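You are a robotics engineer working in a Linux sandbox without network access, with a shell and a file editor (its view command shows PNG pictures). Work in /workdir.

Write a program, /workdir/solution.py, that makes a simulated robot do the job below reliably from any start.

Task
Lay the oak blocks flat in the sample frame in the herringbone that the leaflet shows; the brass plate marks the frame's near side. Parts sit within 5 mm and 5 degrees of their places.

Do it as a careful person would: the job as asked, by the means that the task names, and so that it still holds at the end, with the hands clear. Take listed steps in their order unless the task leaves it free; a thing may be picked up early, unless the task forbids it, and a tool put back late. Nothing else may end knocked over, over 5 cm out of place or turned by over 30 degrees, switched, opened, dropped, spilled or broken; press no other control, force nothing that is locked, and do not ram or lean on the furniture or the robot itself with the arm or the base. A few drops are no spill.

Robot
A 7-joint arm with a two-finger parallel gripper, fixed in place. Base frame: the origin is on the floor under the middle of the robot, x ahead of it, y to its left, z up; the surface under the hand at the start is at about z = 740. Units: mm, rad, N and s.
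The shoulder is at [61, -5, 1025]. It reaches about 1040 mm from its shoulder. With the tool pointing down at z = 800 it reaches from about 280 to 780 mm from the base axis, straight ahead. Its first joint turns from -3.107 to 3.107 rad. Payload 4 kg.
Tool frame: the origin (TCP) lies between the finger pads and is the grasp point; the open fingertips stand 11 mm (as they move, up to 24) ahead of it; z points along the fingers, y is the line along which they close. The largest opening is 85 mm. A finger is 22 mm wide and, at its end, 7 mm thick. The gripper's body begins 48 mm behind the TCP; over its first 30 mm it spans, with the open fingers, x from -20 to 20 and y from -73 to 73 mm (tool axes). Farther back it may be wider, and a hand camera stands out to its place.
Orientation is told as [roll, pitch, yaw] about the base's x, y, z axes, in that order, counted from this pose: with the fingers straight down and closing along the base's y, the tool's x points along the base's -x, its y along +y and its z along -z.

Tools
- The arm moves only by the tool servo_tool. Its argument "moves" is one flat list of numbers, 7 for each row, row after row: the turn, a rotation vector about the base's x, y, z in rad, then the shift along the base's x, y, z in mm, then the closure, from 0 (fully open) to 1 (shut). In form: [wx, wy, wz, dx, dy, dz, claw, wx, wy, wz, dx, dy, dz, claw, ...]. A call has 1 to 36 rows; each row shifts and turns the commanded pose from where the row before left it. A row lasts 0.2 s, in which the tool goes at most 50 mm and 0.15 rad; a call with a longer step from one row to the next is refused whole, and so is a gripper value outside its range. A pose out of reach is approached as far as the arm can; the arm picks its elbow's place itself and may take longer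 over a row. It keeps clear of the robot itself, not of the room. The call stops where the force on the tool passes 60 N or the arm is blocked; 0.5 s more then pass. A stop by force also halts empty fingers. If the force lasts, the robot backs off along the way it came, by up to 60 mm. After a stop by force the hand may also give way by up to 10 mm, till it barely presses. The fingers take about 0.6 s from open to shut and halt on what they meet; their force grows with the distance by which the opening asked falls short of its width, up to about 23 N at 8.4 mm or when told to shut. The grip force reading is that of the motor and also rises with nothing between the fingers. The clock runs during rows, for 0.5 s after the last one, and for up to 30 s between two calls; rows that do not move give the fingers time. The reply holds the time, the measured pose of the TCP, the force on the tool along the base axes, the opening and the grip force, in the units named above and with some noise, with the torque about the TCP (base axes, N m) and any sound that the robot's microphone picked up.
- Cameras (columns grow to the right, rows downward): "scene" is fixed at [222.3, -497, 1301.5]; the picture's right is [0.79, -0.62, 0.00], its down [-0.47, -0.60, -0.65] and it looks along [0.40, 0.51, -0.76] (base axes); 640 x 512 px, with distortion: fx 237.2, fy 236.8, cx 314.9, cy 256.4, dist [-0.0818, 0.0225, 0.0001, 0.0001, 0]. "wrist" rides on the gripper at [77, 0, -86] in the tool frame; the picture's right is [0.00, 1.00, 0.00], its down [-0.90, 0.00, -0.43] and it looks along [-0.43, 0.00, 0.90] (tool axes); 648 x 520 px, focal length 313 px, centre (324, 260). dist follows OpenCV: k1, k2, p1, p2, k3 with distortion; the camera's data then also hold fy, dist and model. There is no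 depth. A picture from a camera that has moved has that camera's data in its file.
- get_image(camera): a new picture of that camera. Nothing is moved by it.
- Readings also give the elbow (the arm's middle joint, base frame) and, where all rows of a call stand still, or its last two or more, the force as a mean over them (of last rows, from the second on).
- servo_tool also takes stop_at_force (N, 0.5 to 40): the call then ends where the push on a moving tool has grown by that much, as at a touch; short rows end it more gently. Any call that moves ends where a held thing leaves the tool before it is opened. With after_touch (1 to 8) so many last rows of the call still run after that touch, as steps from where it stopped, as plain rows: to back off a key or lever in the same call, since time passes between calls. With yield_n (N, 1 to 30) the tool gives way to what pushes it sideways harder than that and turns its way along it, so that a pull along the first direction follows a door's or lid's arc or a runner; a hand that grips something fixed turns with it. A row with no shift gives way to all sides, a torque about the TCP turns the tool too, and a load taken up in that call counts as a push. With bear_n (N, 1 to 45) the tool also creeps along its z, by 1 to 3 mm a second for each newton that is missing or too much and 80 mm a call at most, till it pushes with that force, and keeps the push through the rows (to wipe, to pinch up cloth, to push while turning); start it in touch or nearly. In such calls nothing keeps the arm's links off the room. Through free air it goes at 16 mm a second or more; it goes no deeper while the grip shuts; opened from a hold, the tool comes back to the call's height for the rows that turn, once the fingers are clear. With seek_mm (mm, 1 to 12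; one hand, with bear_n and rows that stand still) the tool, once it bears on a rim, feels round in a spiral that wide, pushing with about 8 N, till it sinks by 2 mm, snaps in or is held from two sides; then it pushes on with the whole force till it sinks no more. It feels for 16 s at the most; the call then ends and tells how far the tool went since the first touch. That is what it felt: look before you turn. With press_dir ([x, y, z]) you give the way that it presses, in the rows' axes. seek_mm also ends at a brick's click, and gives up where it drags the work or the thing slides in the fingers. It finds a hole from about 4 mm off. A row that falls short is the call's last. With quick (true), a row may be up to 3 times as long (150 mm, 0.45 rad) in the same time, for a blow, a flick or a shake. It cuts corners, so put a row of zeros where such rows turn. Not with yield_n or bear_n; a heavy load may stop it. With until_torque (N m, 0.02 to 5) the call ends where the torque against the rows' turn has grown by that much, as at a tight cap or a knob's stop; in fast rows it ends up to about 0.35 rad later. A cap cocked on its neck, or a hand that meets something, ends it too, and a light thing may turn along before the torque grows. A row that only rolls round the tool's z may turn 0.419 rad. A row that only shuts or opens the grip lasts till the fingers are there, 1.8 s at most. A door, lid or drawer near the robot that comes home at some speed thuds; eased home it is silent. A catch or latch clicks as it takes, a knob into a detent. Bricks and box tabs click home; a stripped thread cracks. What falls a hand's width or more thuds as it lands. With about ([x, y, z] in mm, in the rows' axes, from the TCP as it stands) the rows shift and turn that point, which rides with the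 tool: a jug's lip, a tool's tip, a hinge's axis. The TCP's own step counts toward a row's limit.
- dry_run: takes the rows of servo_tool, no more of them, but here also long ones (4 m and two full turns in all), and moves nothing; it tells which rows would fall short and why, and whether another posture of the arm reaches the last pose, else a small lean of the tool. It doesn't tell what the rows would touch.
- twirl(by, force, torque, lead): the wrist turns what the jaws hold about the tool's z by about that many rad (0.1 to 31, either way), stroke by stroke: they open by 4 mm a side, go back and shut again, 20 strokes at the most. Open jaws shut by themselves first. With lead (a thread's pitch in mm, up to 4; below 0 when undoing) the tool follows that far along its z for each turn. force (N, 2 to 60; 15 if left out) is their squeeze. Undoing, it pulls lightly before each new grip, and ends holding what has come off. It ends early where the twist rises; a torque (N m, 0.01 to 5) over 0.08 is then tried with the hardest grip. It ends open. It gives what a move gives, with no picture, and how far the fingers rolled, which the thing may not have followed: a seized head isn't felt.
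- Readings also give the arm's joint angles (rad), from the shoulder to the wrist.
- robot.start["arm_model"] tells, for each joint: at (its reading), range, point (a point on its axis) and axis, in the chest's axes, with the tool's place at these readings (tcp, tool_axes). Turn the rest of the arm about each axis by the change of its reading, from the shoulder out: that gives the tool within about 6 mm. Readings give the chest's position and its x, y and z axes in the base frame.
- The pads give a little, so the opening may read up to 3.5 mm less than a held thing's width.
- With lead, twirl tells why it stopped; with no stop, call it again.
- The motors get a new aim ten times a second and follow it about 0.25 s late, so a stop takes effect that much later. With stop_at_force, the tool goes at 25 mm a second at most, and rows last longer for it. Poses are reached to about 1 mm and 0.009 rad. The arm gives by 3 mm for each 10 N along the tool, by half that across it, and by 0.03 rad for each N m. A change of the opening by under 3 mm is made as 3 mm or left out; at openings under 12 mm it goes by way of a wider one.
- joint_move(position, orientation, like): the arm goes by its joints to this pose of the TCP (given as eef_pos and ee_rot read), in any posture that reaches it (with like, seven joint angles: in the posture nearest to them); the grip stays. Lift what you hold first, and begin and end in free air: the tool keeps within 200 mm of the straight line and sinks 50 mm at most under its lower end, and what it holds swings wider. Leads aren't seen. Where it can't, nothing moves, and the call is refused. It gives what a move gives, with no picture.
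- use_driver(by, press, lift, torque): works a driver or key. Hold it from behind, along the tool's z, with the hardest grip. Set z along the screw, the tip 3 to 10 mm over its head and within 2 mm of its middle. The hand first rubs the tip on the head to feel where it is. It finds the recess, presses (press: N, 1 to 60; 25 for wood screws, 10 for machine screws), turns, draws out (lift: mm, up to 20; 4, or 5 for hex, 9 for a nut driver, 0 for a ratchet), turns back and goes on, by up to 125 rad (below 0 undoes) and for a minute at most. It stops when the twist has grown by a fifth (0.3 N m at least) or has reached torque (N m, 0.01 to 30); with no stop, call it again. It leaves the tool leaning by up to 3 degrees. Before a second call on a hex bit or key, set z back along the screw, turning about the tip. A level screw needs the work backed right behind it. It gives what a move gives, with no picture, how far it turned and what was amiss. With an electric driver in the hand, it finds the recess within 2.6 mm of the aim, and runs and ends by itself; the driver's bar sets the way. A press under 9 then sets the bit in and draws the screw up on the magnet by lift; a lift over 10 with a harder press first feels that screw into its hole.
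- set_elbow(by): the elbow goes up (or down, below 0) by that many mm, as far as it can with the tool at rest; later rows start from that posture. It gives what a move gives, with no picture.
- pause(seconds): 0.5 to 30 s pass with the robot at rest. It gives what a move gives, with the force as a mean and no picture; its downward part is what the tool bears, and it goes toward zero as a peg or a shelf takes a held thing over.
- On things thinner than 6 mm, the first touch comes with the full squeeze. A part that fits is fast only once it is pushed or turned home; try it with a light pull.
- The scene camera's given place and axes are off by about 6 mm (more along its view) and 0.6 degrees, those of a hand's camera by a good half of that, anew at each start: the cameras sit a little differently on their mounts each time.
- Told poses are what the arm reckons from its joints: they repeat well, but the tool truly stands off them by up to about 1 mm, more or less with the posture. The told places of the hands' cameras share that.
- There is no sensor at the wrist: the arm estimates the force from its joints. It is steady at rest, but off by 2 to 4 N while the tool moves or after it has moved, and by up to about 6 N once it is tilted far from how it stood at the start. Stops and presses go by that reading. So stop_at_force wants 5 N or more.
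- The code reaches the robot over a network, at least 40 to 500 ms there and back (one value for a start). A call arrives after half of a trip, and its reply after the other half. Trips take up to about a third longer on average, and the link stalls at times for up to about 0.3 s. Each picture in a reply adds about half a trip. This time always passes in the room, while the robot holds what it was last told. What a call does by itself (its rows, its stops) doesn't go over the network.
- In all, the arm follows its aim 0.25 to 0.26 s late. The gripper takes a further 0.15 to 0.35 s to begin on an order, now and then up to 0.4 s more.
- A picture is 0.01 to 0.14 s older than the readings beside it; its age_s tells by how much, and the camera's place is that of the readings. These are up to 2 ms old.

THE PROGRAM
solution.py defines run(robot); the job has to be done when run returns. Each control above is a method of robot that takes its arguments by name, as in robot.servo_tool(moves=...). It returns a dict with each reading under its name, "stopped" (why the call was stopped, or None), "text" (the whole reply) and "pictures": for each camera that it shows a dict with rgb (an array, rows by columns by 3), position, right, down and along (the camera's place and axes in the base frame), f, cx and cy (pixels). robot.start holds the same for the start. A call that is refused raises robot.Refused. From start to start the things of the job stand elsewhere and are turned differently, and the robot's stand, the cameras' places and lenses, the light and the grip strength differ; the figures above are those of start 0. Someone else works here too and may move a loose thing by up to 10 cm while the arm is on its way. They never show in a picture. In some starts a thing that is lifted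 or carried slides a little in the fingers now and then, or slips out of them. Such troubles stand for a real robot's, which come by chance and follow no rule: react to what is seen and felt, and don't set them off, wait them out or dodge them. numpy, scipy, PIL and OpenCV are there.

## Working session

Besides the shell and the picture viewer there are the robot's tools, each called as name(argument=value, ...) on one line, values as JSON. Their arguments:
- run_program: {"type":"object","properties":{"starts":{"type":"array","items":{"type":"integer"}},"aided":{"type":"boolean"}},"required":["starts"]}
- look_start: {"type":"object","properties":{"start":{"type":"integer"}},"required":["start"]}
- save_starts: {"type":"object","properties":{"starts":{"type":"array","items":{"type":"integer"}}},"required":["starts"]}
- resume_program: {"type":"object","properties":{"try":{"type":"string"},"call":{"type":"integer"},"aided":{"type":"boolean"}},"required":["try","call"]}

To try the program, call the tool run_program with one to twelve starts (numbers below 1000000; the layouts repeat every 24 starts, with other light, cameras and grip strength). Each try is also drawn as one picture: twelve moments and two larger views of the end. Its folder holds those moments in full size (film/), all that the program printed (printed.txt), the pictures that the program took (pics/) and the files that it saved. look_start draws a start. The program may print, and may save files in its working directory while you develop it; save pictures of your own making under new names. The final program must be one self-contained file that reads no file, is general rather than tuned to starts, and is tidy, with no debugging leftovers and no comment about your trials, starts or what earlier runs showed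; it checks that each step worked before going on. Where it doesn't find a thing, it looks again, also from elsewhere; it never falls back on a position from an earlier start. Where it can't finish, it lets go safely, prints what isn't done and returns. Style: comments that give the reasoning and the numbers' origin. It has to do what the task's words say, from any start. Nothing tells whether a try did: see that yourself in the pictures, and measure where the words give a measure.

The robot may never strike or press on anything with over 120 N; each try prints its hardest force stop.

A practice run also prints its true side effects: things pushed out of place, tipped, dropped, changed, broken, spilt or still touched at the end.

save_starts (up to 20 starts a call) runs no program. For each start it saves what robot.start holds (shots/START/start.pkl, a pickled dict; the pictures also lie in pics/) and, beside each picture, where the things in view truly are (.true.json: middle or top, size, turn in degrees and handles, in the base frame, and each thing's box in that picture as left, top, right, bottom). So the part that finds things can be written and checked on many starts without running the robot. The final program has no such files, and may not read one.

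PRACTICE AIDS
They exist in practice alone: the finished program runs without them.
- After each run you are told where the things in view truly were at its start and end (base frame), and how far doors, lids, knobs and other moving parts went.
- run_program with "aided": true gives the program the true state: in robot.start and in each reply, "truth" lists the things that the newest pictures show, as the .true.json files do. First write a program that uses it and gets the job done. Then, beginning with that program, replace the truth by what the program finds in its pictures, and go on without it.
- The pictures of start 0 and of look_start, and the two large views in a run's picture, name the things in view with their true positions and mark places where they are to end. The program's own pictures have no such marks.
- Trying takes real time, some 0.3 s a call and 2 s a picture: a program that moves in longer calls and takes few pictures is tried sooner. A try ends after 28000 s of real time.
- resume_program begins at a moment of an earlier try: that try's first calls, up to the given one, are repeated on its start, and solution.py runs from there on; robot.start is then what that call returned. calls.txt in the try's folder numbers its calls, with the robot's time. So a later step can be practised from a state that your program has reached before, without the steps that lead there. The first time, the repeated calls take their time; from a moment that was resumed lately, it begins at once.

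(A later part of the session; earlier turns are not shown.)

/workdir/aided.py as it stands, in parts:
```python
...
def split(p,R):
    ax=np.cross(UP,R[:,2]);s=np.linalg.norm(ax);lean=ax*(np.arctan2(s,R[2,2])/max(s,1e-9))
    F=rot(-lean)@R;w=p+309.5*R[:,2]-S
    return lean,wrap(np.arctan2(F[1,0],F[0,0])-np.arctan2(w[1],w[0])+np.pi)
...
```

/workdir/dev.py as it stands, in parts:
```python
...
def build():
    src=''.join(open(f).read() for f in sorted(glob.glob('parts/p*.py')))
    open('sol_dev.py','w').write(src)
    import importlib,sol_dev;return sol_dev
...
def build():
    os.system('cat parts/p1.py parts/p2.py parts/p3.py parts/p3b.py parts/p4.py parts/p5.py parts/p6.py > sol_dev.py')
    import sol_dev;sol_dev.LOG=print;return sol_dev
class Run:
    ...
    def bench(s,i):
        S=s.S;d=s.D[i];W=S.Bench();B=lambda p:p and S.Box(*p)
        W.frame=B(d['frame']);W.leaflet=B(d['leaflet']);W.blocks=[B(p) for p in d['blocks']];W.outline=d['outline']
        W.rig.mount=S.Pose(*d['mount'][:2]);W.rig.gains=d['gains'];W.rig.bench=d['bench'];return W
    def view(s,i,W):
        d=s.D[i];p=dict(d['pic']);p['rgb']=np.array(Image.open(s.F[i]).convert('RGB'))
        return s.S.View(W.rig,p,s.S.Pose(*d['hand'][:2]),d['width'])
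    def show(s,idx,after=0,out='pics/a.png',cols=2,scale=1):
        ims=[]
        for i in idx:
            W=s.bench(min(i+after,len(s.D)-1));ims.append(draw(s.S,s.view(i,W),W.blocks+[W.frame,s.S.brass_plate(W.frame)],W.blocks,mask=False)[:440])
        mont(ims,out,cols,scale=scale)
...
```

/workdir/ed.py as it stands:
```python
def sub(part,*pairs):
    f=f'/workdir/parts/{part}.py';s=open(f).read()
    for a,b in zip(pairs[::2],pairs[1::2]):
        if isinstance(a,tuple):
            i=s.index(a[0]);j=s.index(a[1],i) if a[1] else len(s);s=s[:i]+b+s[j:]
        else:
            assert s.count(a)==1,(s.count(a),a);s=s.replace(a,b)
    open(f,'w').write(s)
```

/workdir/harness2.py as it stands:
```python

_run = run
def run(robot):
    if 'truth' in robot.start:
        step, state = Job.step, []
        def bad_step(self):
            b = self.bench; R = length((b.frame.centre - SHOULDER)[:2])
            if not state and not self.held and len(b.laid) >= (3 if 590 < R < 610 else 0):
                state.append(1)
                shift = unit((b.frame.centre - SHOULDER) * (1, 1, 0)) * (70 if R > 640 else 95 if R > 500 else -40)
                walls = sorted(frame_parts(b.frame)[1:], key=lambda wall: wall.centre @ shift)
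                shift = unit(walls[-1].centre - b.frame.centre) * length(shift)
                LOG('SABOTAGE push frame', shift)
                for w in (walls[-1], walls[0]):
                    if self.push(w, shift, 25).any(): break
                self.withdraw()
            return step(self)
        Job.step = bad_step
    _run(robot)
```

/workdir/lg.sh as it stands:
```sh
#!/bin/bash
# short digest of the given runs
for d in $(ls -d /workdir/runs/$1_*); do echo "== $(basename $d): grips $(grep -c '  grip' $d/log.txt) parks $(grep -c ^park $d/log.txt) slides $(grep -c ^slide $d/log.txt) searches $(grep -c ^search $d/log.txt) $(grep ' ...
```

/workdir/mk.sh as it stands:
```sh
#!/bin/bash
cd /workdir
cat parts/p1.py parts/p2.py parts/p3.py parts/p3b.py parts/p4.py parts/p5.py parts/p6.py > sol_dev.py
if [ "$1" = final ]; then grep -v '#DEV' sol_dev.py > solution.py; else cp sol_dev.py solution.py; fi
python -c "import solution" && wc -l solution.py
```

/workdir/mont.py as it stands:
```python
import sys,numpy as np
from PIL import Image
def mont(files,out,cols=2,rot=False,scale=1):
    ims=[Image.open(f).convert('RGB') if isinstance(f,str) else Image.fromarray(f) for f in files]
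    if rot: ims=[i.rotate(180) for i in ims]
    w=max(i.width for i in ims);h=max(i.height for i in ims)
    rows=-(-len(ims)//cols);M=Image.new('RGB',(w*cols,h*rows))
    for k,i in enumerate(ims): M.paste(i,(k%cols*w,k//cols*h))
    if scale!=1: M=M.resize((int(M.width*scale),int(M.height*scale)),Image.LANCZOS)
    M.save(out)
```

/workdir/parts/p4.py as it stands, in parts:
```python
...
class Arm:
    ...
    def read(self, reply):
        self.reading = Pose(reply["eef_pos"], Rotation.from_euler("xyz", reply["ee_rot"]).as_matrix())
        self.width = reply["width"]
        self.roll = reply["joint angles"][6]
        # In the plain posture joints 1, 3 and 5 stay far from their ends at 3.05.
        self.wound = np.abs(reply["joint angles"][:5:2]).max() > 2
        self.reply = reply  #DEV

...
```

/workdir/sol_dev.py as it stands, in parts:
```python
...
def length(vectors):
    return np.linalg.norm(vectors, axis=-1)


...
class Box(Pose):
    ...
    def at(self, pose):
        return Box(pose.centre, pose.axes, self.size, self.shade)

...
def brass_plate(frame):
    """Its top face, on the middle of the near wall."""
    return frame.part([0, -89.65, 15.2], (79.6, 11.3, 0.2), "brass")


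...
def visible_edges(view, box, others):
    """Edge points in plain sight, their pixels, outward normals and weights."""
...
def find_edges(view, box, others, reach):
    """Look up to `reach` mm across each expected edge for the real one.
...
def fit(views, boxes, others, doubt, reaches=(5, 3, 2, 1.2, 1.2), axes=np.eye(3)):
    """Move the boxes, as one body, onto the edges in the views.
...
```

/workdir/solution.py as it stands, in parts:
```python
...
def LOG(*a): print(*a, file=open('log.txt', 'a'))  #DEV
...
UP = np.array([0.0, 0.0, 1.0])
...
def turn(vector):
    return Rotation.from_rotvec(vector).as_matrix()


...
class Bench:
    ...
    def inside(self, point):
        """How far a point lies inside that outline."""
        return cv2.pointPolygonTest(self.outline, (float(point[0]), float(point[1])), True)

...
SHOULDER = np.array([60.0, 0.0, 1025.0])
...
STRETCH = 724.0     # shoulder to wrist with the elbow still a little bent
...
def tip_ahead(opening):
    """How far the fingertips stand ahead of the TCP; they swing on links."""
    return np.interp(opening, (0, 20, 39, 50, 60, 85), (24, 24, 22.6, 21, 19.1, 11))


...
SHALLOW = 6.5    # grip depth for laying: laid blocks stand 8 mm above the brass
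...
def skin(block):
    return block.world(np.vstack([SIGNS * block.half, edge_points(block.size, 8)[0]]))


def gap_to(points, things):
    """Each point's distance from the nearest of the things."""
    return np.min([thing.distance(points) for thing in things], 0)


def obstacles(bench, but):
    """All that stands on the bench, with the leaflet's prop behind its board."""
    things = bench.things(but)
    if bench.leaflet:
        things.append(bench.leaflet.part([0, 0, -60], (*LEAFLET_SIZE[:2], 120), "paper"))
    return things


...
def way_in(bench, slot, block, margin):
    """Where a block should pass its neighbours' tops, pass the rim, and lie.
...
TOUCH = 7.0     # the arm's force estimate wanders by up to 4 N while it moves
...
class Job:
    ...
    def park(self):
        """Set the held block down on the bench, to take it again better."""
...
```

```bash
cd /workdir && cat runs/01[5-8]_*/log.txt runs/021_*/log.txt | grep "^   frame" | awk '{printf "%.1f\n",$NF-0.049}' | sort | uniq -c | tr '\n' ';'; cat > t.py <<'EOF'
from dev import *
S=build();S.LOG=lambda *a:None
def both(W,v):
    f=W.frame.at(W.frame);parts=[f,S.brass_plate(f)];S.fit([v],parts,W.blocks,(1,1,0,0,0,.003),(3,2,1.2,1.2))
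    fo=np.zeros(2);ex=np.zeros(2)
    for b in parts:
        e=S.find_edges(v,b,W.blocks,1.5);w=S.visible_edges(v,b,W.blocks)[3]
        if not len(w): continue
        ok=(np.abs(e.misses)<np.maximum(1.3,.9*S.length(e.slopes)))&(e.weights>.2*w)
        k=np.abs(e.slopes@f.axes[:,:2]).argmax(1)
        fo+=np.bincount(k,w*ok,2);ex+=np.bincount(k,w,2)
    return np.r_[fo.sum()/max(ex.sum(),8),fo/np.maximum(ex,1),ex,(fo+4).__truediv__(ex+4).min()]
rows=[]
for name in sorted(glob.glob('runs/021_*'))+['runs/030_start23']:
    R=Run(S,name[5:]);L=open(name+'/log.txt').read().split('\n');out=[]
    for a,b,c in zip(L,L[1:],L[2:]):
        if 'look' in a and b.startswith('   frame') and 'held' in c:
            i=int(a.split()[1]);W=R.bench(i);out.append(both(W,R.view(i,W)))
    out=np.array(out);print(name,len(out),out[out[:,-1].argmin()])
print(out[:3],out[-3:])
EOF
python t.py
```

```text
      3 -0.0;      1 0.6;      2 0.7;     12 0.8;    200 0.9;    217 1.0;runs/021_start24 11 [ 0.97  1.    0.   36.    1.    0.8 ]
runs/021_start25 11 [ 0.98  0.92  1.   24.9  80.    0.93]
runs/021_start26 11 [ 0.91  1.    0.87 20.9  45.9   0.88]
runs/021_start27 11 [ 0.9   1.    0.86 19.   44.    0.88]
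runs/021_start28 11 [ 0.88  1.    0.87  3.   51.4   0.88]
runs/021_start29 11 [ 0.95  1.    0.95  1.9  53.4   0.95]
runs/021_start30 11 [ 0.85  1.    0.76 14.   22.6   0.8 ]
runs/021_start31 11 [ 0.9   1.    0.83 47.   61.1   0.84]
runs/021_start32 11 [ 0.68  0.88  0.54 24.   32.7   0.59]
runs/021_start33 6 [ 0.94  1.    0.88 27.   26.8   0.89]
runs/021_start34 11 [ 0.84  1.    0.75 22.9  45.6   0.77]
runs/021_start35 11 [ 0.95  0.89  0.99 18.   25.9   0.91]
runs/030_start23 46 [ 0.64  1.    0.   30.   17.    0.19]
[[ 0.66  1.    0.   29.   15.    0.21]
 [ 0.65  1.    0.   30.   16.    0.2 ]
 [ 0.65  1.    0.   30.   16.    0.2 ]] [[ 0.96  1.    0.94 18.9  48.9   0.95]
 [ 0.92  1.    0.92  3.   47.4   0.92]
 [ 1.    1.    1.   18.   37.2   1.  ]]
```

```bash
cd /workdir && cat > t.py <<'EOF'
from ed import sub
sub('p2',
('def edge_support(','def turn_to_grain'),
'''def count_edges(views, boxes, others):
    """The edge points that show within a millimetre or so, and all expected ones.

    Each is counted apart for the edges that face the boxes' x and their y.
    """
    found, expected = np.zeros((2, 2))
    for view, box in itertools.product(views, boxes):
        edges = find_edges(view, box, others, 1.5)
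        weights = visible_edges(view, box, others)[3]
        near = np.abs(edges.misses) < np.maximum(1.3, 0.9 * length(edges.slopes))
        facing = np.abs(edges.slopes @ box.axes[:, :2]).argmax(1)
        found += np.bincount(facing, weights * (near & (edges.weights > 0.2 * weights)), 2)
        expected += np.bincount(facing, weights, 2)
    return found, expected


def edge_support(views, boxes, others):
    """The share of the expected edges that show."""
    found, expected = count_edges(views, boxes, others)
    return found.sum() / max(expected.sum(), 8)


''')
sub('p3b',
('        support = edge_support(views, parts, others)\n','        if not self.frame_lost:'),
'''        found, expected = count_edges(views, parts, others)
        LOG('   frame', trial.centre - self.frame.centre, round(np.degrees(trial.yaw - self.frame.yaw), 2), found, expected)  #DEV
        # A frame that is shifted along a side still shows that side where it was.
        self.frame_lost = (found.sum() < 0.55 * max(expected.sum(), 8)
                           or (found + 2 < 0.4 * expected).any())
''')
sub('p5',
'def pusher(bench, thing, way):','def pusher(bench, thing, way, depth):',
'top - SHALLOW + 1 + tip_ahead(0)],','top - depth + tip_ahead(0)],',
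('def way_out(','def way_in('),
'''def way_out(bench, block):
    """A shift that slides a block to where it can be gripped, or one leg short of that."""
    things, points = obstacles(bench, block), skin(block) + UP * 4
    tightest = min(gap_to(points, things).min(), 4) - 1
    outermost = min(bench.inside(block.centre), 20)

    def legs(start):
        for angle in bench.frame.yaw + np.arange(24) * np.pi / 12:
            for distance in range(15, 226, 15):
                shift = start + turn(UP * angle)[:, 0] * distance
                if (gap_to(points + shift, things).min() < tightest
                        or bench.inside(block.centre + shift) < outermost):
                    break
                yield shift

    def too_far(shift):
        # Some 25 mm inside the upright hand's reach, as a slid block lags.
        return max(0, length((block.centre + shift - SHOULDER)[:2]) - (STRETCH - 25))

    def handy(shift):
        # A finger with its pad needs 20 mm; lifted by more, the floor does not count.
        return not too_far(shift) and gap_to(points + shift + UP * 17, things).min() > 20

    shifts = sorted(legs(0), key=length)
    return next(itertools.chain(filter(handy, shifts),
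                                (shift for shift in shifts if any(map(handy, legs(shift)))),
                                sorted(shifts, key=lambda s: too_far(s) - 0.1 * length(s))), None)


''')
sub('p6',
'def push(self, thing, shift, force=TOUCH):','def push(self, thing, shift, depth=SHALLOW - 1, force=TOUCH):',
'pusher(self.bench, thing, way)','pusher(self.bench, thing, way, depth)',
'''        # Drawn by its leading wall it keeps straight; else it is pushed by the other.
        bench.frame_lost = True
        for wall in (walls[-1], walls[0]):
            if self.push(wall, shift, 3 * TOUCH).any():
''',
'''        bench.frame_lost = True
        # Drawn by its leading wall it keeps straight; else it is pushed by the other.
        # It takes some 13 N, so the tapered fingers need nearly all of the rim's 11 mm.
        for wall in (walls[-1], walls[0]):
            if self.push(wall, shift, depth=9.8, force=25).any():
''',
'''            else:
                self.park()
        elif self.arm.wound''',
'''            else:
                bench.frame_lost |= tries["lay"] >= 3
                self.park()
        elif self.arm.wound''',
'(10 if ready else 4)','(20 if ready else 4)',
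'and tries["survey"] < 8','and tries["survey"] < 12')
EOF
python t.py && ./mk.sh && sed -i 's/self.push(w, shift, 25)/self.push(w, shift, 9.8, 25)/' harness2.py && cat harness2.py >> solution.py && cat > t.py <<'EOF'
from dev import *
S=build();R=Run(S,'030_start4')
for i in (75,80,110):
    W=R.bench(i);b=max(W.blocks,key=lambda b:b.centre[0]);t=time.time();print(b.centre,S.way_out(W,b),time.time()-t)
EOF
python t.py
```

```text
1968 solution.py
[855.6  184.47 749.17] [-2.55 89.96  0.  ] 0.36885809898376465
[863.37  79.76 749.17] [ -5.5  194.92   0.  ] 0.20615148544311523
[857.39  79.26 749.17] [ -5.07 179.93   0.  ] 0.2642974853515625
```

run_program(starts=[4,1085,23], aided=true)

```text
start 4: the program ran to its end; ended at 567 s after 301 calls; force stops 0; side effects: none; picture: runs/031_start4/film.png
truly, at the start (base frame, mm): sample frame middle [675.0, 96.0, 755.0], turned -89.0 degrees; short smoked oak block middle [398.0, -206.0, 750.0], turned -19.0 degrees; square smoked oak block middle [632.0, -317.0, 750.0], turned 169.0 degrees; long pale oak block middle [452.0, 456.0, 750.0], turned -61.0 degrees; long smoked oak block middle [500.0, 204.0, 750.0], turned 74.0 degrees; long pale oak block middle [579.0, -186.0, 750.0], turned -30.0 degrees; long smoked oak block middle [558.0, -95.0, 750.0], turned -6.0 degrees; long pale oak block middle [698.0, 403.0, 750.0], turned 179.0 degrees; short smoked oak block middle [686.0, 301.0, 750.0], turned 59.0 degrees; short pale oak block middle [730.0, -171.0, 750.0], turned 109.0 degrees; square smoked oak block middle [822.0, -172.0, 750.0], turned 102.0 degrees; square pale oak block middle [823.0, 185.0, 750.0], turned -48.0 degrees
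truly, at the end (base frame, mm): sample frame middle [717.0, 97.0, 755.0], turned -89.0 degrees; short smoked oak block middle [679.0, 76.0, 768.0], turned 1.0 degrees; square smoked oak block middle [776.0, 160.0, 768.0], turned -179.0 degrees; long pale oak block middle [738.0, 118.0, 768.0], turned -89.0 degrees; long smoked oak block middle [699.0, 37.0, 768.0], turned 1.0 degrees; long pale oak block middle [778.0, 80.0, 768.0], turned 91.0 degrees; long smoked oak block middle [740.0, -3.0, 768.0], turned 1.0 degrees; long pale oak block middle [697.0, 156.0, 768.0], turned 91.0 degrees; short smoked oak block middle [755.0, 199.0, 768.0], turned 1.0 degrees; short pale oak block middle [656.0, 175.0, 768.0], turned 91.0 degrees; square smoked oak block middle [658.0, 115.0, 768.0], turned -178.0 degrees; square pale oak block middle [660.0, -4.0, 768.0], turned -89.0 degrees; leaflet middle [984.0, 58.0, 873.0], turned -94.0 degrees
11 of 11 blocks lie in their places.

start 1085: the program ran to its end; ended at 929 s after 404 calls; force stops 0; side effects: none; picture: runs/031_start1085/film.png
truly, at the start (base frame, mm): sample frame middle [649.0, 118.0, 755.0], turned -80.0 degrees; short smoked oak block middle [388.0, -121.0, 750.0], turned -33.0 degrees; square smoked oak block middle [474.0, 82.0, 750.0], turned 90.0 degrees; long pale oak block middle [528.0, 499.0, 750.0], turned 58.0 degrees; long smoked oak block middle [548.0, 356.0, 750.0], turned 41.0 degrees; long pale oak block middle [692.0, -261.0, 750.0], turned -25.0 degrees; long smoked oak block middle [588.0, -120.0, 750.0], turned 123.0 degrees; long pale oak block middle [372.0, 129.0, 750.0], turned -126.0 degrees; short smoked oak block middle [671.0, 393.0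, 750.0], turned -75.0 degrees; short pale oak block middle [774.0, -99.0, 750.0], turned -95.0 degrees; square smoked oak block middle [395.0, -238.0, 750.0], turned -61.0 degrees; square pale oak block middle [876.0, 330.0, 750.0], turned -32.0 degrees
truly, at the end (base frame, mm): sample frame middle [716.0, 200.0, 755.0], turned -80.0 degrees; short smoked oak block middle [682.0, 173.0, 768.0], turned 9.0 degrees; square smoked oak block middle [766.0, 270.0, 768.0], turned 10.0 degrees; long pale oak block middle [734.0, 223.0, 768.0], turned -80.0 degrees; long smoked oak block middle [754.0, 104.0, 768.0], turned 10.0 degrees; long pale oak block middle [688.0, 255.0, 768.0], turned -80.0 degrees; long smoked oak block middle [707.0, 137.0, 768.0], turned -171.0 degrees; long pale oak block middle [780.0, 192.0, 768.0], turned 100.0 degrees; short smoked oak block middle [740.0, 306.0, 768.0], turned -170.0 degrees; short pale oak block middle [645.0, 269.0, 768.0], turned -80.0 degrees; square smoked oak block middle [656.0, 209.0, 768.0], turned 10.0 degrees; square pale oak block middle [675.0, 91.0, 768.0], turned -81.0 degrees; leaflet middle [960.0, 46.0, 873.0], turned -97.0 degrees
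11 of 11 blocks lie in their places.

start 23: the program ran to its end; ended at 611 s after 292 calls; force stops 0; side effects: none; picture: runs/031_start23/film.png
truly, at the start (base frame, mm): sample frame middle [721.0, -30.0, 755.0], turned 90.0 degrees; short smoked oak block middle [519.0, 11.0, 750.0], turned 38.0 degrees; square smoked oak block middle [669.0, -284.0, 750.0], turned -147.0 degrees; long pale oak block middle [552.0, 328.0, 750.0], turned 11.0 degrees; long smoked oak block middle [766.0, 204.0, 750.0], turned -97.0 degrees; long pale oak block middle [782.0, -229.0, 750.0], turned 166.0 degrees; long smoked oak block middle [532.0, -136.0, 750.0], turned -105.0 degrees; long pale oak block middle [733.0, 449.0, 750.0], turned -100.0 degrees; short smoked oak block middle [561.0, 214.0, 750.0], turned 154.0 degrees; short pale oak block middle [521.0, -277.0, 750.0], turned -126.0 degrees; square smoked oak block middle [516.0, -367.0, 750.0], turned -95.0 degrees; square pale oak block middle [672.0, 181.0, 750.0], turned 178.0 degrees
truly, at the end (base frame, mm): sample frame middle [723.0, -30.0, 755.0], turned 90.0 degrees; short smoked oak block middle [682.0, -130.0, 768.0], turned 0.0 degrees; square smoked oak block middle [662.0, -91.0, 768.0], turned 180.0 degrees; long pale oak block middle [662.0, -11.0, 768.0], turned -90.0 degrees; long smoked oak block middle [742.0, 30.0, 768.0], turned 180.0 degrees; long pale oak block middle [701.0, -50.0, 768.0], turned 90.0 degrees; long smoked oak block middle [702.0, 71.0, 768.0], turned 0.0 degrees; long pale oak block middle [741.0, -89.0, 768.0], turned -90.0 degrees; short smoked oak block middle [761.0, -10.0, 768.0], turned 180.0 degrees; short pale oak block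 middle [782.0, -110.0, 768.0], turned -91.0 degrees; square smoked oak block middle [782.0, -49.0, 768.0], turned 0.0 degrees; square pale oak block middle [782.0, 70.0, 768.0], turned 90.0 degrees; leaflet middle [1032.0, 163.0, 873.0], turned -94.0 degrees
11 of 11 blocks lie in their places.
```

```bash
cd /workdir && ./lg.sh 031; for s in 4 1085 23; do echo == $s; grep -E "^(SAB|bring|slide)" runs/031_start$s/log.txt; grep -A3 "^bring" runs/031_start$s/log.txt | sed -E 's/\] \[[^]]*\] F/] F/; s/ q \[[^]]*\]//' | cut -c1-170 | head -4; done
```

```text
== 031_start1085: grips 14 parks 2 slides 6 searches 1       look 116 cpu 121
 1 has slipped out of the fingers; 2 the frame does not show where it was;
== 031_start23: grips 13 parks 2 slides 0 searches 0       look 83 cpu 70
 1 the frame does not show where it was;
== 031_start4: grips 14 parks 3 slides 1 searches 1       look 85 cpu 68
 1 the frame does not show where it was; 1 things lie otherwise than before;
== 4
SABOTAGE push frame [94.98  1.95  0.  ]
slide square pale block [836.66 184.82 749.15] [28.59 52.75  0.  ]
== 1085
SABOTAGE push frame [68.94 12.12  0.  ]
bring back [751.62 205.47 753.27] 69.70575395357605
slide short pale block [772.21 -99.87 748.77] [-29.87   2.82   0.  ]
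slide square pale block [874.63 328.87 748.77] [-46.23 -38.25   0.  ]
slide square pale block [824.2  291.27 748.77] [  5.01 -29.58   0.  ]
slide square pale block [829.   263.07 748.77] [-2.5  14.79  0.  ]
slide square pale block [826.55 277.31 748.77] [  2.5  -14.79   0.  ]
slide square pale block [829.08 261.12 748.77] [-17.53 103.53   0.  ]
bring back [751.62 205.47 753.27] 69.70575395357605
      mv 250.0 5 [683.58 193.84 796.75] err [-0.53 -0.06 -0.22] F [-0.2, 0.7, 0.0] w 0.0 
      mv 251.9 6 [683.98 193.85 781.75] err [-0.13 -0.05 -0.22] F [-0.2, 0.6, 1.4] w 0.0 
      mv 257.9 26 [643.08 185.85 786.83] err [7.28 0.23 4.86] F [8.5, 0.9, 4.5] w 0.0 
== 23
SABOTAGE push frame [70.   -0.31  0.  ]
bring back [763.33 -29.23 754.84] 50.696912714843165
bring back [763.33 -29.23 754.84] 50.696912714843165
      mv 177.4 6 [694.99 -28.89 798.94] err [ 0.16 -0.07  0.39] F [0.6, -0.9, 1.5] w 0.0 
      mv 179.6 7 [695.09 -28.89 783.24] err [ 0.26 -0.07 -0.31] F [-0.7, 1.4, 1.0] w 0.0 
      mv 185.7 26 [650.39 -28.19 787.14] err [4.56 0.34 3.6 ] F [7.0, 0.6, 2.8] w 0.0 
```

```bash
cd /workdir && cat > t.py <<'EOF'
from ed import sub
sub('p5',
('    shifts = sorted(legs(0), key=length)','def way_in('),
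'''    def halfway(shift):
        # Several ways on, so that one remains if the block ends a little off.
        return sum(map(handy, legs(shift))) > 5

    shifts = sorted(legs(0), key=length)
    return next(itertools.chain(filter(handy, shifts), filter(halfway, shifts),
                                sorted(shifts, key=lambda s: too_far(s) - 0.1 * length(s))), None)


''')
EOF
python t.py && ./mk.sh; grep -h ^setup runs/021_*/log.txt | cut -c1-130
```

```text
1971 solution.py
setup 739.9743338813961 [-1.85  1.04  3.32] [592.02 -70.84 754.47] -89.30495482652134 [863.53  57.04 871.6 ] Counter()
setup 740.0594137273421 [ 0.08 -0.93 -3.45] [469.44 -51.57 754.56] -38.45009049131211 [928.95  39.46 871.6 ] Counter()
setup 739.8982457836943 [ 2.22  0.97 -3.42] [422.94  -8.89 754.4 ] 17.17854925738041 [869.74  70.51 871.6 ] Counter()
setup 740.0012895671015 [-2.83  3.21 -1.63] [612.75  47.31 754.5 ] -89.3260228200097 [903.54 -39.   871.6 ] Counter()
setup 740.2370668878684 [0.94 0.09 2.14] [675.19  95.54 754.74] -88.93191901987461 [967.67  57.93 871.6 ] Counter()
setup 739.1646782005232 [ 1.05 -1.09 -0.48] [698.02 155.76 753.66] -81.47826889972299 [915.59  54.75 871.6 ] Counter()
setup 739.2989593931944 [-1.23 -1.69 -1.38] [622.37  43.08 753.8 ] -92.17051706208517 [920.07  49.07 871.6 ] Counter()
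setup 739.8255423458701 [ 3.88  1.99 -2.68] [490.94  12.52 754.33] 150.18431094715285 [916.76  37.75 871.6 ] Counter()
setup 739.8752892284688 [ 1.01 -0.2   1.21] [433.55  71.55 754.38] 179.37620248457898 [916.24 -20.96 871.6 ] Counter()
setup 739.8470704377911 [ 4.25 -0.52 -6.61] [559.63  99.39 754.35] -90.03650006912918 [883.99 120.83 871.6 ] Counter()
setup 740.0337750913192 [-0.9  -2.73  1.33] [505.05 187.42 754.53] -1.753661683696746 [925.41 120.84 871.6 ] Counter()
setup 739.2335439551671 [ 2.16 -0.57  0.88] [560.47 -50.67 753.73] -90.03326853467752 [855.91 -50.32 871.6 ] Counter()
```

run_program(starts=[1011,1025,1047,1053,1057,1087,1051,1080,1038,1044,1001,33])

```text
start 1011: the program ran to its end; ended at 590 s after 303 calls; force stops 0; side effects: none; picture: runs/032_start1011/film.png
truly, at the start (base frame, mm): sample frame middle [612.0, 47.0, 755.0], turned -89.0 degrees; short smoked oak block middle [567.0, -243.0, 750.0], turned 175.0 degrees; square smoked oak block middle [630.0, -147.0, 750.0], turned 149.0 degrees; long pale oak block middle [513.0, 374.0, 750.0], turned 10.0 degrees; long smoked oak block middle [585.0, 305.0, 750.0], turned 3.0 degrees; long pale oak block middle [424.0, 8.0, 750.0], turned -96.0 degrees; long smoked oak block middle [422.0, -137.0, 750.0], turned 54.0 degrees; long pale oak block middle [628.0, 240.0, 750.0], turned -6.0 degrees; short smoked oak block middle [800.0, 288.0, 750.0], turned 145.0 degrees; short pale oak block middle [732.0, -154.0, 750.0], turned 19.0 degrees; square smoked oak block middle [758.0, -44.0, 750.0], turned 123.0 degrees; square pale oak block middle [672.0, 472.0, 750.0], turned -152.0 degrees
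truly, at the end (base frame, mm): sample frame middle [612.0, 48.0, 755.0], turned -89.0 degrees; short smoked oak block middle [652.0, 149.0, 768.0], turned -179.0 degrees; square smoked oak block middle [553.0, 66.0, 768.0], turned -180.0 degrees; long pale oak block middle [593.0, 107.0, 768.0], turned -89.0 degrees; long smoked oak block middle [634.0, -53.0, 768.0], turned 1.0 degrees; long pale oak block middle [634.0, 68.0, 768.0], turned -89.0 degrees; long smoked oak block middle [593.0, -12.0, 768.0], turned 0.0 degrees; long pale oak block middle [674.0, 30.0, 768.0], turned -89.0 degrees; short smoked oak block middle [575.0, 27.0, 768.0], turned -180.0 degrees; short pale oak block middle [553.0, 126.0, 768.0], turned 91.0 degrees; square smoked oak block middle [673.0, 109.0, 768.0], turned -179.0 degrees; square pale oak block middle [555.0, -52.0, 768.0], turned 91.0 degrees; leaflet middle [923.0, -41.0, 873.0], turned -88.0 degrees
11 of 11 blocks lie in their places.

start 1025: the program ran to its end; ended at 391 s after 230 calls; force stops 0; side effects: none; picture: runs/032_start1025/film.png
truly, at the start (base frame, mm): sample frame middle [585.0, 43.0, 755.0], turned -93.0 degrees; short smoked oak block middle [779.0, -271.0, 750.0], turned 141.0 degrees; square smoked oak block middle [414.0, -290.0, 750.0], turned 122.0 degrees; long pale oak block middle [494.0, 453.0, 750.0], turned -38.0 degrees; long smoked oak block middle [629.0, 312.0, 750.0], turned -3.0 degrees; long pale oak block middle [545.0, -247.0, 750.0], turned -138.0 degrees; long smoked oak block middle [556.0, -141.0, 750.0], turned 5.0 degrees; long pale oak block middle [592.0, 248.0, 750.0], turned 1.0 degrees; short smoked oak block middle [735.0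, 415.0, 750.0], turned 17.0 degrees; short pale oak block middle [743.0, 43.0, 750.0], turned 70.0 degrees; square smoked oak block middle [810.0, -158.0, 750.0], turned 43.0 degrees; square pale oak block middle [358.0, 155.0, 750.0], turned 7.0 degrees
truly, at the end (base frame, mm): sample frame middle [585.0, 43.0, 755.0], turned -93.0 degrees; short smoked oak block middle [631.0, 141.0, 768.0], turned 177.0 degrees; square smoked oak block middle [649.0, 101.0, 768.0], turned 177.0 degrees; long pale oak block middle [570.0, 103.0, 768.0], turned -92.0 degrees; long smoked oak block middle [563.0, -16.0, 768.0], turned -3.0 degrees; long pale oak block middle [608.0, 61.0, 768.0], turned -93.0 degrees; long smoked oak block middle [601.0, -59.0, 768.0], turned -3.0 degrees; long pale oak block middle [645.0, 21.0, 768.0], turned -93.0 degrees; short smoked oak block middle [546.0, 24.0, 768.0], turned -3.0 degrees; short pale oak block middle [532.0, 124.0, 768.0], turned 88.0 degrees; square smoked oak block middle [528.0, 65.0, 768.0], turned -3.0 degrees; square pale oak block middle [521.0, -54.0, 768.0], turned -93.0 degrees; leaflet middle [918.0, 133.0, 873.0], turned -95.0 degrees
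11 of 11 blocks lie in their places.

start 1047: the program ran to its end; ended at 710 s after 355 calls; force stops 0; side effects: none; picture: runs/032_start1047/film.png
truly, at the start (base frame, mm): sample frame middle [559.0, 50.0, 755.0], turned -90.0 degrees; short smoked oak block middle [576.0, -388.0, 750.0], turned 53.0 degrees; square smoked oak block middle [463.0, -254.0, 750.0], turned 119.0 degrees; long pale oak block middle [673.0, 403.0, 750.0], turned -81.0 degrees; long smoked oak block middle [701.0, 273.0, 750.0], turned 149.0 degrees; long pale oak block middle [721.0, -186.0, 750.0], turned -37.0 degrees; long smoked oak block middle [493.0, -163.0, 750.0], turned -22.0 degrees; long pale oak block middle [334.0, 386.0, 750.0], turned -142.0 degrees; short smoked oak block middle [507.0, 420.0, 750.0], turned 73.0 degrees; short pale oak block middle [726.0, -67.0, 750.0], turned -115.0 degrees; square smoked oak block middle [362.0, -48.0, 750.0], turned 9.0 degrees; square pale oak block middle [383.0, 187.0, 750.0], turned -59.0 degrees
truly, at the end (base frame, mm): sample frame middle [560.0, 50.0, 755.0], turned -90.0 degrees; short smoked oak block middle [522.0, 29.0, 768.0], turned 0.0 degrees; square smoked oak block middle [501.0, 69.0, 768.0], turned 180.0 degrees; long pale oak block middle [541.0, 110.0, 768.0], turned -90.0 degrees; long smoked oak block middle [540.0, -10.0, 768.0], turned 180.0 degrees; long pale oak block middle [621.0, 32.0, 768.0], turned -90.0 degrees; long smoked oak block middle [581.0, -50.0, 768.0], turned 0.0 degrees; long pale oak block middle [581.0, 70.0, 768.0], turned 90.0 degrees; short smoked oak block middle [601.0, 151.0, 768.0], turned 0.0 degrees; short pale oak block middle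 [500.0, 129.0, 768.0], turned -90.0 degrees; square smoked oak block middle [621.0, 111.0, 768.0], turned 0.0 degrees; square pale oak block middle [501.0, -50.0, 768.0], turned -91.0 degrees; leaflet middle [893.0, 105.0, 873.0], turned -94.0 degrees
11 of 11 blocks lie in their places.

start 1053: the program ran to its end; ended at 509 s after 261 calls; force stops 0; side effects: none; picture: runs/032_start1053/film.png
truly, at the start (base frame, mm): sample frame middle [466.0, -11.0, 755.0], turned -26.0 degrees; short smoked oak block middle [484.0, -436.0, 750.0], turned 19.0 degrees; square smoked oak block middle [679.0, -133.0, 750.0], turned 75.0 degrees; long pale oak block middle [438.0, 396.0, 750.0], turned 53.0 degrees; long smoked oak block middle [376.0, 248.0, 750.0], turned -107.0 degrees; long pale oak block middle [517.0, -242.0, 750.0], turned -49.0 degrees; long smoked oak block middle [421.0, -270.0, 750.0], turned -96.0 degrees; long pale oak block middle [633.0, 218.0, 750.0], turned 13.0 degrees; short smoked oak block middle [658.0, 408.0, 750.0], turned -110.0 degrees; short pale oak block middle [682.0, -275.0, 750.0], turned 94.0 degrees; square smoked oak block middle [588.0, -343.0, 750.0], turned -84.0 degrees; square pale oak block middle [526.0, 284.0, 750.0], turned -177.0 degrees
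truly, at the end (base frame, mm): sample frame middle [466.0, -11.0, 755.0], turned -26.0 degrees; short smoked oak block middle [394.0, 70.0, 768.0], turned 64.0 degrees; square smoked oak block middle [438.0, 71.0, 768.0], turned 64.0 degrees; long pale oak block middle [404.0, -1.0, 768.0], turned -26.0 degrees; long smoked oak block middle [565.0, -37.0, 768.0], turned -116.0 degrees; long pale oak block middle [509.0, 35.0, 768.0], turned -26.0 degrees; long smoked oak block middle [511.0, -54.0, 768.0], turned -117.0 degrees; long pale oak block middle [457.0, 17.0, 768.0], turned -26.0 degrees; short smoked oak block middle [467.0, -54.0, 768.0], turned -117.0 degrees; short pale oak block middle [369.0, -28.0, 768.0], turned -26.0 degrees; square smoked oak block middle [423.0, -55.0, 768.0], turned -117.0 degrees; square pale oak block middle [529.0, -108.0, 768.0], turned 153.0 degrees; leaflet middle [888.0, 105.0, 873.0], turned -87.0 degrees
11 of 11 blocks lie in their places.

start 1057: the program ran to its end; ended at 533 s after 272 calls; force stops 0; side effects: none; picture: runs/032_start1057/film.png
truly, at the start (base frame, mm): sample frame middle [469.0, -53.0, 755.0], turned -38.0 degrees; short smoked oak block middle [459.0, -275.0, 750.0], turned -172.0 degrees; square smoked oak block middle [633.0, -290.0, 750.0], turned 152.0 degrees; long pale oak block middle [572.0, 324.0, 750.0], turned -153.0 degrees; long smoked oak block middle [500.0, 199.0, 750.0], turned 1.0 degrees; long pale oak block middle [670.0, -407.0, 750.0], turned -106.0 degrees; long smoked oak block middle [739.0, -269.0, 750.0], turned 144.0 degrees; long pale oak block middle [695.0, 155.0, 750.0], turned -3.0 degrees; short smoked oak block middle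 [704.0, 333.0, 750.0], turned -43.0 degrees; short pale oak block middle [470.0, -414.0, 750.0], turned -82.0 degrees; square smoked oak block middle [744.0, -135.0, 750.0], turned 31.0 degrees; square pale oak block middle [704.0, 10.0, 750.0], turned 127.0 degrees
truly, at the end (base frame, mm): sample frame middle [485.0, 6.0, 755.0], turned -39.0 degrees; short smoked oak block middle [432.0, 101.0, 768.0], turned -129.0 degrees; square smoked oak block middle [434.0, -28.0, 768.0], turned -129.0 degrees; long pale oak block middle [482.0, 36.0, 768.0], turned 141.0 degrees; long smoked oak block middle [577.0, -40.0, 768.0], turned -129.0 degrees; long pale oak block middle [427.0, 28.0, 768.0], turned -38.0 degrees; long smoked oak block middle [520.0, -47.0, 768.0], turned -129.0 degrees; long pale oak block middle [537.0, 42.0, 768.0], turned -39.0 degrees; short smoked oak block middle [477.0, -37.0, 768.0], turned -129.0 degrees; short pale oak block middle [387.0, 10.0, 768.0], turned -38.0 degrees; square smoked oak block middle [475.0, 92.0, 768.0], turned 51.0 degrees; square pale oak block middle [526.0, -103.0, 768.0], turned 141.0 degrees
11 of 11 blocks lie in their places.

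start 1087: the program ran to its end; ended at 476 s after 230 calls; force stops 0; side effects: none; picture: runs/032_start1087/film.png
truly, at the start (base frame, mm): sample frame middle [491.0, 12.0, 755.0], turned 150.0 degrees; short smoked oak block middle [607.0, -375.0, 750.0], turned -102.0 degrees; square smoked oak block middle [515.0, -418.0, 750.0], turned 8.0 degrees; long pale oak block middle [609.0, 394.0, 750.0], turned 179.0 degrees; long smoked oak block middle [671.0, 296.0, 750.0], turned 55.0 degrees; long pale oak block middle [454.0, -278.0, 750.0], turned 105.0 degrees; long smoked oak block middle [597.0, -173.0, 750.0], turned 1.0 degrees; long pale oak block middle [447.0, 271.0, 750.0], turned 120.0 degrees; short smoked oak block middle [783.0, -44.0, 750.0], turned -50.0 degrees; short pale oak block middle [728.0, -147.0, 750.0], turned 14.0 degrees; square smoked oak block middle [578.0, -271.0, 750.0], turned 3.0 degrees; square pale oak block middle [735.0, 181.0, 750.0], turned -110.0 degrees
truly, at the end (base frame, mm): sample frame middle [492.0, 12.0, 755.0], turned 150.0 degrees; short smoked oak block middle [493.0, 56.0, 768.0], turned -120.0 degrees; square smoked oak block middle [537.0, 53.0, 768.0], turned 60.0 degrees; long pale oak block middle [552.0, -1.0, 768.0], turned 150.0 degrees; long smoked oak block middle [449.0, 58.0, 768.0], turned 60.0 degrees; long pale oak block middle [445.0, -32.0, 768.0], turned 150.0 degrees; long smoked oak block middle [394.0, 44.0, 768.0], turned 60.0 degrees; long pale oak block middle [498.0, -17.0, 768.0], turned 150.0 degrees; short smoked oak block middle [558.0, -74.0, 768.0], turned -120.0 degrees; short pale oak block middle [589.0, 24.0, 768.0], turned -30.0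 degrees; square smoked oak block middle [514.0, -71.0, 768.0], turned 60.0 degrees; square pale oak block middle [435.0, 113.0, 768.0], turned -29.0 degrees; leaflet middle [939.0, 38.0, 873.0], turned -89.0 degrees
11 of 11 blocks lie in their places.

start 1051: the program ran to its end; ended at 392 s after 216 calls; force stops 0; side effects: none; picture: runs/032_start1051/film.png
truly, at the start (base frame, mm): sample frame middle [402.0, 72.0, 755.0], turned 162.0 degrees; short smoked oak block middle [559.0, -150.0, 750.0], turned 119.0 degrees; square smoked oak block middle [344.0, -113.0, 750.0], turned -150.0 degrees; long pale oak block middle [602.0, 446.0, 750.0], turned 18.0 degrees; long smoked oak block middle [522.0, 339.0, 750.0], turned -1.0 degrees; long pale oak block middle [547.0, -248.0, 750.0], turned 15.0 degrees; long smoked oak block middle [658.0, 50.0, 750.0], turned 74.0 degrees; long pale oak block middle [450.0, 267.0, 750.0], turned -169.0 degrees; short smoked oak block middle [442.0, 430.0, 750.0], turned -179.0 degrees; short pale oak block middle [688.0, -141.0, 750.0], turned 178.0 degrees; square smoked oak block middle [636.0, -67.0, 750.0], turned -95.0 degrees; square pale oak block middle [614.0, 162.0, 750.0], turned -14.0 degrees; leaflet middle [867.0, 47.0, 873.0], turned -85.0 degrees
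truly, at the end (base frame, mm): sample frame middle [402.0, 72.0, 755.0], turned 162.0 degrees; short smoked oak block middle [485.0, 2.0, 768.0], turned 72.0 degrees; square smoked oak block middle [441.0, -5.0, 768.0], turned -108.0 degrees; long pale oak block middle [464.0, 71.0, 768.0], turned -18.0 degrees; long smoked oak block middle [351.0, 108.0, 768.0], turned -108.0 degrees; long pale oak block middle [414.0, 45.0, 768.0], turned -18.0 degrees; long smoked oak block middle [300.0, 83.0, 768.0], turned 72.0 degrees; long pale oak block middle [365.0, 20.0, 768.0], turned 162.0 degrees; short smoked oak block middle [395.0, 115.0, 768.0], turned 72.0 degrees; short pale oak block middle [495.0, 103.0, 768.0], turned 162.0 degrees; square smoked oak block middle [439.0, 121.0, 768.0], turned -108.0 degrees; square pale oak block middle [326.0, 158.0, 768.0], turned -18.0 degrees
11 of 11 blocks lie in their places.

start 1080: the program ran to its end; ended at 439 s after 241 calls; force stops 0; side effects: none; picture: runs/032_start1080/film.png
truly, at the start (base frame, mm): sample frame middle [591.0, -71.0, 755.0], turned -89.0 degrees; short smoked oak block middle [564.0, -309.0, 750.0], turned 45.0 degrees; square smoked oak block middle [736.0, -393.0, 750.0], turned -37.0 degrees; long pale oak block middle [506.0, 281.0, 750.0], turned -78.0 degrees; long smoked oak block middle [366.0, 91.0, 750.0], turned -128.0 degrees; long pale oak block middle [363.0, -185.0, 750.0], turned 161.0 degrees; long smoked oak block middle [383.0, -435.0, 750.0], turned 150.0 degrees; long pale oak block middle [528.0, 127.0, 750.0], turned -20.0 degrees; short smoked oak block middle [612.0, 272.0, 750.0], turned -32.0 degrees; short pale oak block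 middle [812.0, -236.0, 750.0], turned -37.0 degrees; square smoked oak block middle [386.0, -54.0, 750.0], turned -27.0 degrees; square pale oak block middle [676.0, 177.0, 750.0], turned -75.0 degrees
truly, at the end (base frame, mm): sample frame middle [591.0, -71.0, 755.0], turned -89.0 degrees; short smoked oak block middle [631.0, 30.0, 768.0], turned 1.0 degrees; square smoked oak block middle [532.0, -52.0, 768.0], turned 0.0 degrees; long pale oak block middle [572.0, -11.0, 768.0], turned -89.0 degrees; long smoked oak block middle [614.0, -171.0, 768.0], turned -179.0 degrees; long pale oak block middle [612.0, -50.0, 768.0], turned -89.0 degrees; long smoked oak block middle [573.0, -131.0, 768.0], turned -180.0 degrees; long pale oak block middle [653.0, -88.0, 768.0], turned -89.0 degrees; short smoked oak block middle [553.0, -91.0, 768.0], turned 0.0 degrees; short pale oak block middle [532.0, 8.0, 768.0], turned -89.0 degrees; square smoked oak block middle [651.0, -9.0, 768.0], turned 1.0 degrees; square pale oak block middle [533.0, -171.0, 768.0], turned -90.0 degrees; leaflet middle [881.0, 56.0, 873.0], turned -86.0 degrees
11 of 11 blocks lie in their places.

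start 1038: the program ran to its end; ended at 706 s after 360 calls; force stops 0; side effects: none; picture: runs/032_start1038/film.png
truly, at the start (base frame, mm): sample frame middle [622.0, 44.0, 755.0], turned -92.0 degrees; short smoked oak block middle [658.0, -335.0, 750.0], turned -175.0 degrees; square smoked oak block middle [522.0, -413.0, 750.0], turned -26.0 degrees; long pale oak block middle [579.0, 356.0, 750.0], turned -175.0 degrees; long smoked oak block middle [453.0, 249.0, 750.0], turned -110.0 degrees; long pale oak block middle [510.0, -223.0, 750.0], turned 21.0 degrees; long smoked oak block middle [689.0, -149.0, 750.0], turned 21.0 degrees; long pale oak block middle [657.0, 245.0, 750.0], turned 24.0 degrees; short smoked oak block middle [796.0, 388.0, 750.0], turned 172.0 degrees; short pale oak block middle [716.0, -254.0, 750.0], turned -94.0 degrees; square smoked oak block middle [817.0, -217.0, 750.0], turned -89.0 degrees; square pale oak block middle [433.0, 444.0, 750.0], turned 41.0 degrees
truly, at the end (base frame, mm): sample frame middle [622.0, 44.0, 755.0], turned -92.0 degrees; short smoked oak block middle [667.0, 143.0, 768.0], turned 178.0 degrees; square smoked oak block middle [685.0, 103.0, 768.0], turned -2.0 degrees; long pale oak block middle [606.0, 104.0, 768.0], turned 88.0 degrees; long smoked oak block middle [601.0, -15.0, 768.0], turned 177.0 degrees; long pale oak block middle [644.0, 63.0, 768.0], turned 88.0 degrees; long smoked oak block middle [639.0, -57.0, 768.0], turned -2.0 degrees; long pale oak block middle [682.0, 24.0, 768.0], turned -92.0 degrees; short smoked oak block middle [583.0, 25.0, 768.0], turned 177.0 degrees; short pale oak block middle [566.0, 125.0, 768.0], turned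 -92.0 degrees; square smoked oak block middle [565.0, 66.0, 768.0], turned -2.0 degrees; square pale oak block middle [559.0, -54.0, 768.0], turned 87.0 degrees; leaflet middle [935.0, 54.0, 873.0], turned -76.0 degrees
11 of 11 blocks lie in their places.

start 1044: the program ran to its end; ended at 478 s after 228 calls; force stops 0; side effects: none; picture: runs/032_start1044/film.png
truly, at the start (base frame, mm): sample frame middle [499.0, -1.0, 755.0], turned 2.0 degrees; short smoked oak block middle [450.0, -361.0, 750.0], turned 82.0 degrees; square smoked oak block middle [656.0, -284.0, 750.0], turned 46.0 degrees; long pale oak block middle [747.0, 324.0, 750.0], turned -52.0 degrees; long smoked oak block middle [639.0, 176.0, 750.0], turned 91.0 degrees; long pale oak block middle [409.0, -221.0, 750.0], turned -127.0 degrees; long smoked oak block middle [620.0, -451.0, 750.0], turned 153.0 degrees; long pale oak block middle [545.0, 214.0, 750.0], turned -128.0 degrees; short smoked oak block middle [403.0, 444.0, 750.0], turned -178.0 degrees; short pale oak block middle [641.0, -205.0, 750.0], turned -171.0 degrees; square smoked oak block middle [572.0, -305.0, 750.0], turned 141.0 degrees; square pale oak block middle [679.0, -95.0, 750.0], turned 57.0 degrees; leaflet middle [836.0, -55.0, 873.0], turned -90.0 degrees
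truly, at the end (base frame, mm): sample frame middle [498.0, -1.0, 755.0], turned 2.0 degrees; short smoked oak block middle [396.0, 36.0, 768.0], turned 92.0 degrees; square smoked oak block middle [482.0, -60.0, 768.0], turned 92.0 degrees; long pale oak block middle [439.0, -22.0, 768.0], turned 2.0 degrees; long smoked oak block middle [598.0, 24.0, 768.0], turned 92.0 degrees; long pale oak block middle [476.0, 19.0, 768.0], turned -177.0 degrees; long smoked oak block middle [559.0, -18.0, 768.0], turned -88.0 degrees; long pale oak block middle [514.0, 61.0, 768.0], turned -177.0 degrees; short smoked oak block middle [521.0, -39.0, 768.0], turned 92.0 degrees; short pale oak block middle [421.0, -63.0, 768.0], turned -177.0 degrees; square smoked oak block middle [435.0, 57.0, 768.0], turned -87.0 degrees; square pale oak block middle [600.0, -56.0, 768.0], turned 2.0 degrees; leaflet middle [836.0, -55.0, 873.0], turned -90.0 degrees
11 of 11 blocks lie in their places.

start 1001: the program ran to its end; ended at 457 s after 258 calls; force stops 0; side effects: none; picture: runs/032_start1001/film.png
truly, at the start (base frame, mm): sample frame middle [585.0, 43.0, 755.0], turned -93.0 degrees; short smoked oak block middle [779.0, -271.0, 750.0], turned 141.0 degrees; square smoked oak block middle [414.0, -290.0, 750.0], turned 122.0 degrees; long pale oak block middle [494.0, 453.0, 750.0], turned -38.0 degrees; long smoked oak block middle [629.0, 312.0, 750.0], turned -3.0 degrees; long pale oak block middle [545.0, -247.0, 750.0], turned -138.0 degrees; long smoked oak block middle [556.0, -141.0, 750.0], turned 5.0 degrees; long pale oak block middle [592.0, 248.0, 750.0], turned 1.0 degrees; short smoked oak block middle [735.0, 415.0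, 750.0], turned 17.0 degrees; short pale oak block middle [743.0, 43.0, 750.0], turned 70.0 degrees; square smoked oak block middle [810.0, -158.0, 750.0], turned 43.0 degrees; square pale oak block middle [358.0, 155.0, 750.0], turned 7.0 degrees
truly, at the end (base frame, mm): sample frame middle [585.0, 43.0, 755.0], turned -93.0 degrees; short smoked oak block middle [631.0, 141.0, 768.0], turned 177.0 degrees; square smoked oak block middle [649.0, 100.0, 768.0], turned 177.0 degrees; long pale oak block middle [570.0, 103.0, 768.0], turned -93.0 degrees; long smoked oak block middle [563.0, -16.0, 768.0], turned -3.0 degrees; long pale oak block middle [608.0, 62.0, 768.0], turned -93.0 degrees; long smoked oak block middle [601.0, -59.0, 768.0], turned -3.0 degrees; long pale oak block middle [645.0, 21.0, 768.0], turned -93.0 degrees; short smoked oak block middle [546.0, 25.0, 768.0], turned -3.0 degrees; short pale oak block middle [531.0, 124.0, 768.0], turned 87.0 degrees; square smoked oak block middle [528.0, 65.0, 768.0], turned -3.0 degrees; square pale oak block middle [522.0, -53.0, 768.0], turned -93.0 degrees; leaflet middle [918.0, 133.0, 873.0], turned -95.0 degrees
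11 of 11 blocks lie in their places.

start 33: the program ran to its end; ended at 454 s after 256 calls; force stops 0; side effects: none; picture: runs/032_start33/film.png
truly, at the start (base frame, mm): sample frame middle [559.0, 100.0, 755.0], turned -90.0 degrees; short smoked oak block middle [318.0, -76.0, 750.0], turned -148.0 degrees; square smoked oak block middle [490.0, -175.0, 750.0], turned 155.0 degrees; long pale oak block middle [394.0, 122.0, 750.0], turned 85.0 degrees; long smoked oak block middle [613.0, 560.0, 750.0], turned 112.0 degrees; long pale oak block middle [785.0, -177.0, 750.0], turned 88.0 degrees; long smoked oak block middle [646.0, -207.0, 750.0], turned 92.0 degrees; long pale oak block middle [468.0, 357.0, 750.0], turned 81.0 degrees; short smoked oak block middle [690.0, 303.0, 750.0], turned 99.0 degrees; short pale oak block middle [406.0, -64.0, 750.0], turned 84.0 degrees; square smoked oak block middle [723.0, 177.0, 750.0], turned 107.0 degrees; square pale oak block middle [540.0, 374.0, 750.0], turned -87.0 degrees
truly, at the end (base frame, mm): sample frame middle [560.0, 100.0, 755.0], turned -90.0 degrees; short smoked oak block middle [520.0, 80.0, 768.0], turned 180.0 degrees; square smoked oak block middle [501.0, 120.0, 768.0], turned 180.0 degrees; long pale oak block middle [621.0, 81.0, 768.0], turned 90.0 degrees; long smoked oak block middle [540.0, 41.0, 768.0], turned 0.0 degrees; long pale oak block middle [541.0, 160.0, 768.0], turned 90.0 degrees; long smoked oak block middle [581.0, 0.0, 768.0], turned 0.0 degrees; long pale oak block middle [581.0, 120.0, 768.0], turned 90.0 degrees; short smoked oak block middle [601.0, 200.0, 768.0], turned 0.0 degrees; short pale oak block middle [501.0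, 179.0, 768.0], turned 90.0 degrees; square smoked oak block middle [621.0, 160.0, 768.0], turned 180.0 degrees; square pale oak block middle [501.0, 1.0, 768.0], turned -91.0 degrees; leaflet middle [905.0, 119.0, 873.0], turned -97.0 degrees
11 of 11 blocks lie in their places.
```

```bash
cd /workdir && ./lg.sh 032; cat > t.py <<'EOF'
import glob,re,numpy as np
Q=[np.array(m.split(),float) for f in glob.glob('runs/032_*/log.txt') for m in re.findall(r' q \[([^]]*)\]',open(f).read())[1:]]
print(np.min(Q,0),np.max(Q,0))
EOF
python t.py
```

```text
== 032_start1001: grips 13 parks 1 slides 0 searches 3       look 70 cpu 56
 2 has slipped out of the fingers; 1 is not in the fingers as meant;
== 032_start1011: grips 16 parks 2 slides 1 searches 4       look 83 cpu 75
 4 has slipped out of the fingers;
== 032_start1025: grips 12 parks 1 slides 0 searches 0       look 60 cpu 39

== 032_start1038: grips 15 parks 2 slides 0 searches 9       look 118 cpu 80
 2 does not show clearly in the fingers; 2 has slipped out of the fingers;
== 032_start1044: grips 11 parks 0 slides 1 searches 0       look 59 cpu 35

== 032_start1047: grips 14 parks 0 slides 1 searches 4       look 91 cpu 84
 4 has slipped out of the fingers;
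== 032_start1051: grips 11 parks 0 slides 0 searches 0       look 56 cpu 37

== 032_start1053: grips 13 parks 0 slides 1 searches 3       look 71 cpu 64
 3 has slipped out of the fingers;
== 032_start1057: grips 13 parks 0 slides 0 searches 2       look 76 cpu 75
 2 has slipped out of the fingers; 1 the frame does not show where it was;
== 032_start1080: grips 12 parks 1 slides 1 searches 0       look 63 cpu 37

== 032_start1087: grips 11 parks 0 slides 0 searches 1       look 60 cpu 47
 1 is not in the fingers as meant;
== 032_start33: grips 13 parks 1 slides 1 searches 1       look 68 cpu 46
 1 has slipped out of the fingers;
[-1.24 -0.22 -1.13  0.33 -0.61  0.27 -3.06] [2.92 1.48 3.   2.41 1.12 1.61 1.97]
```

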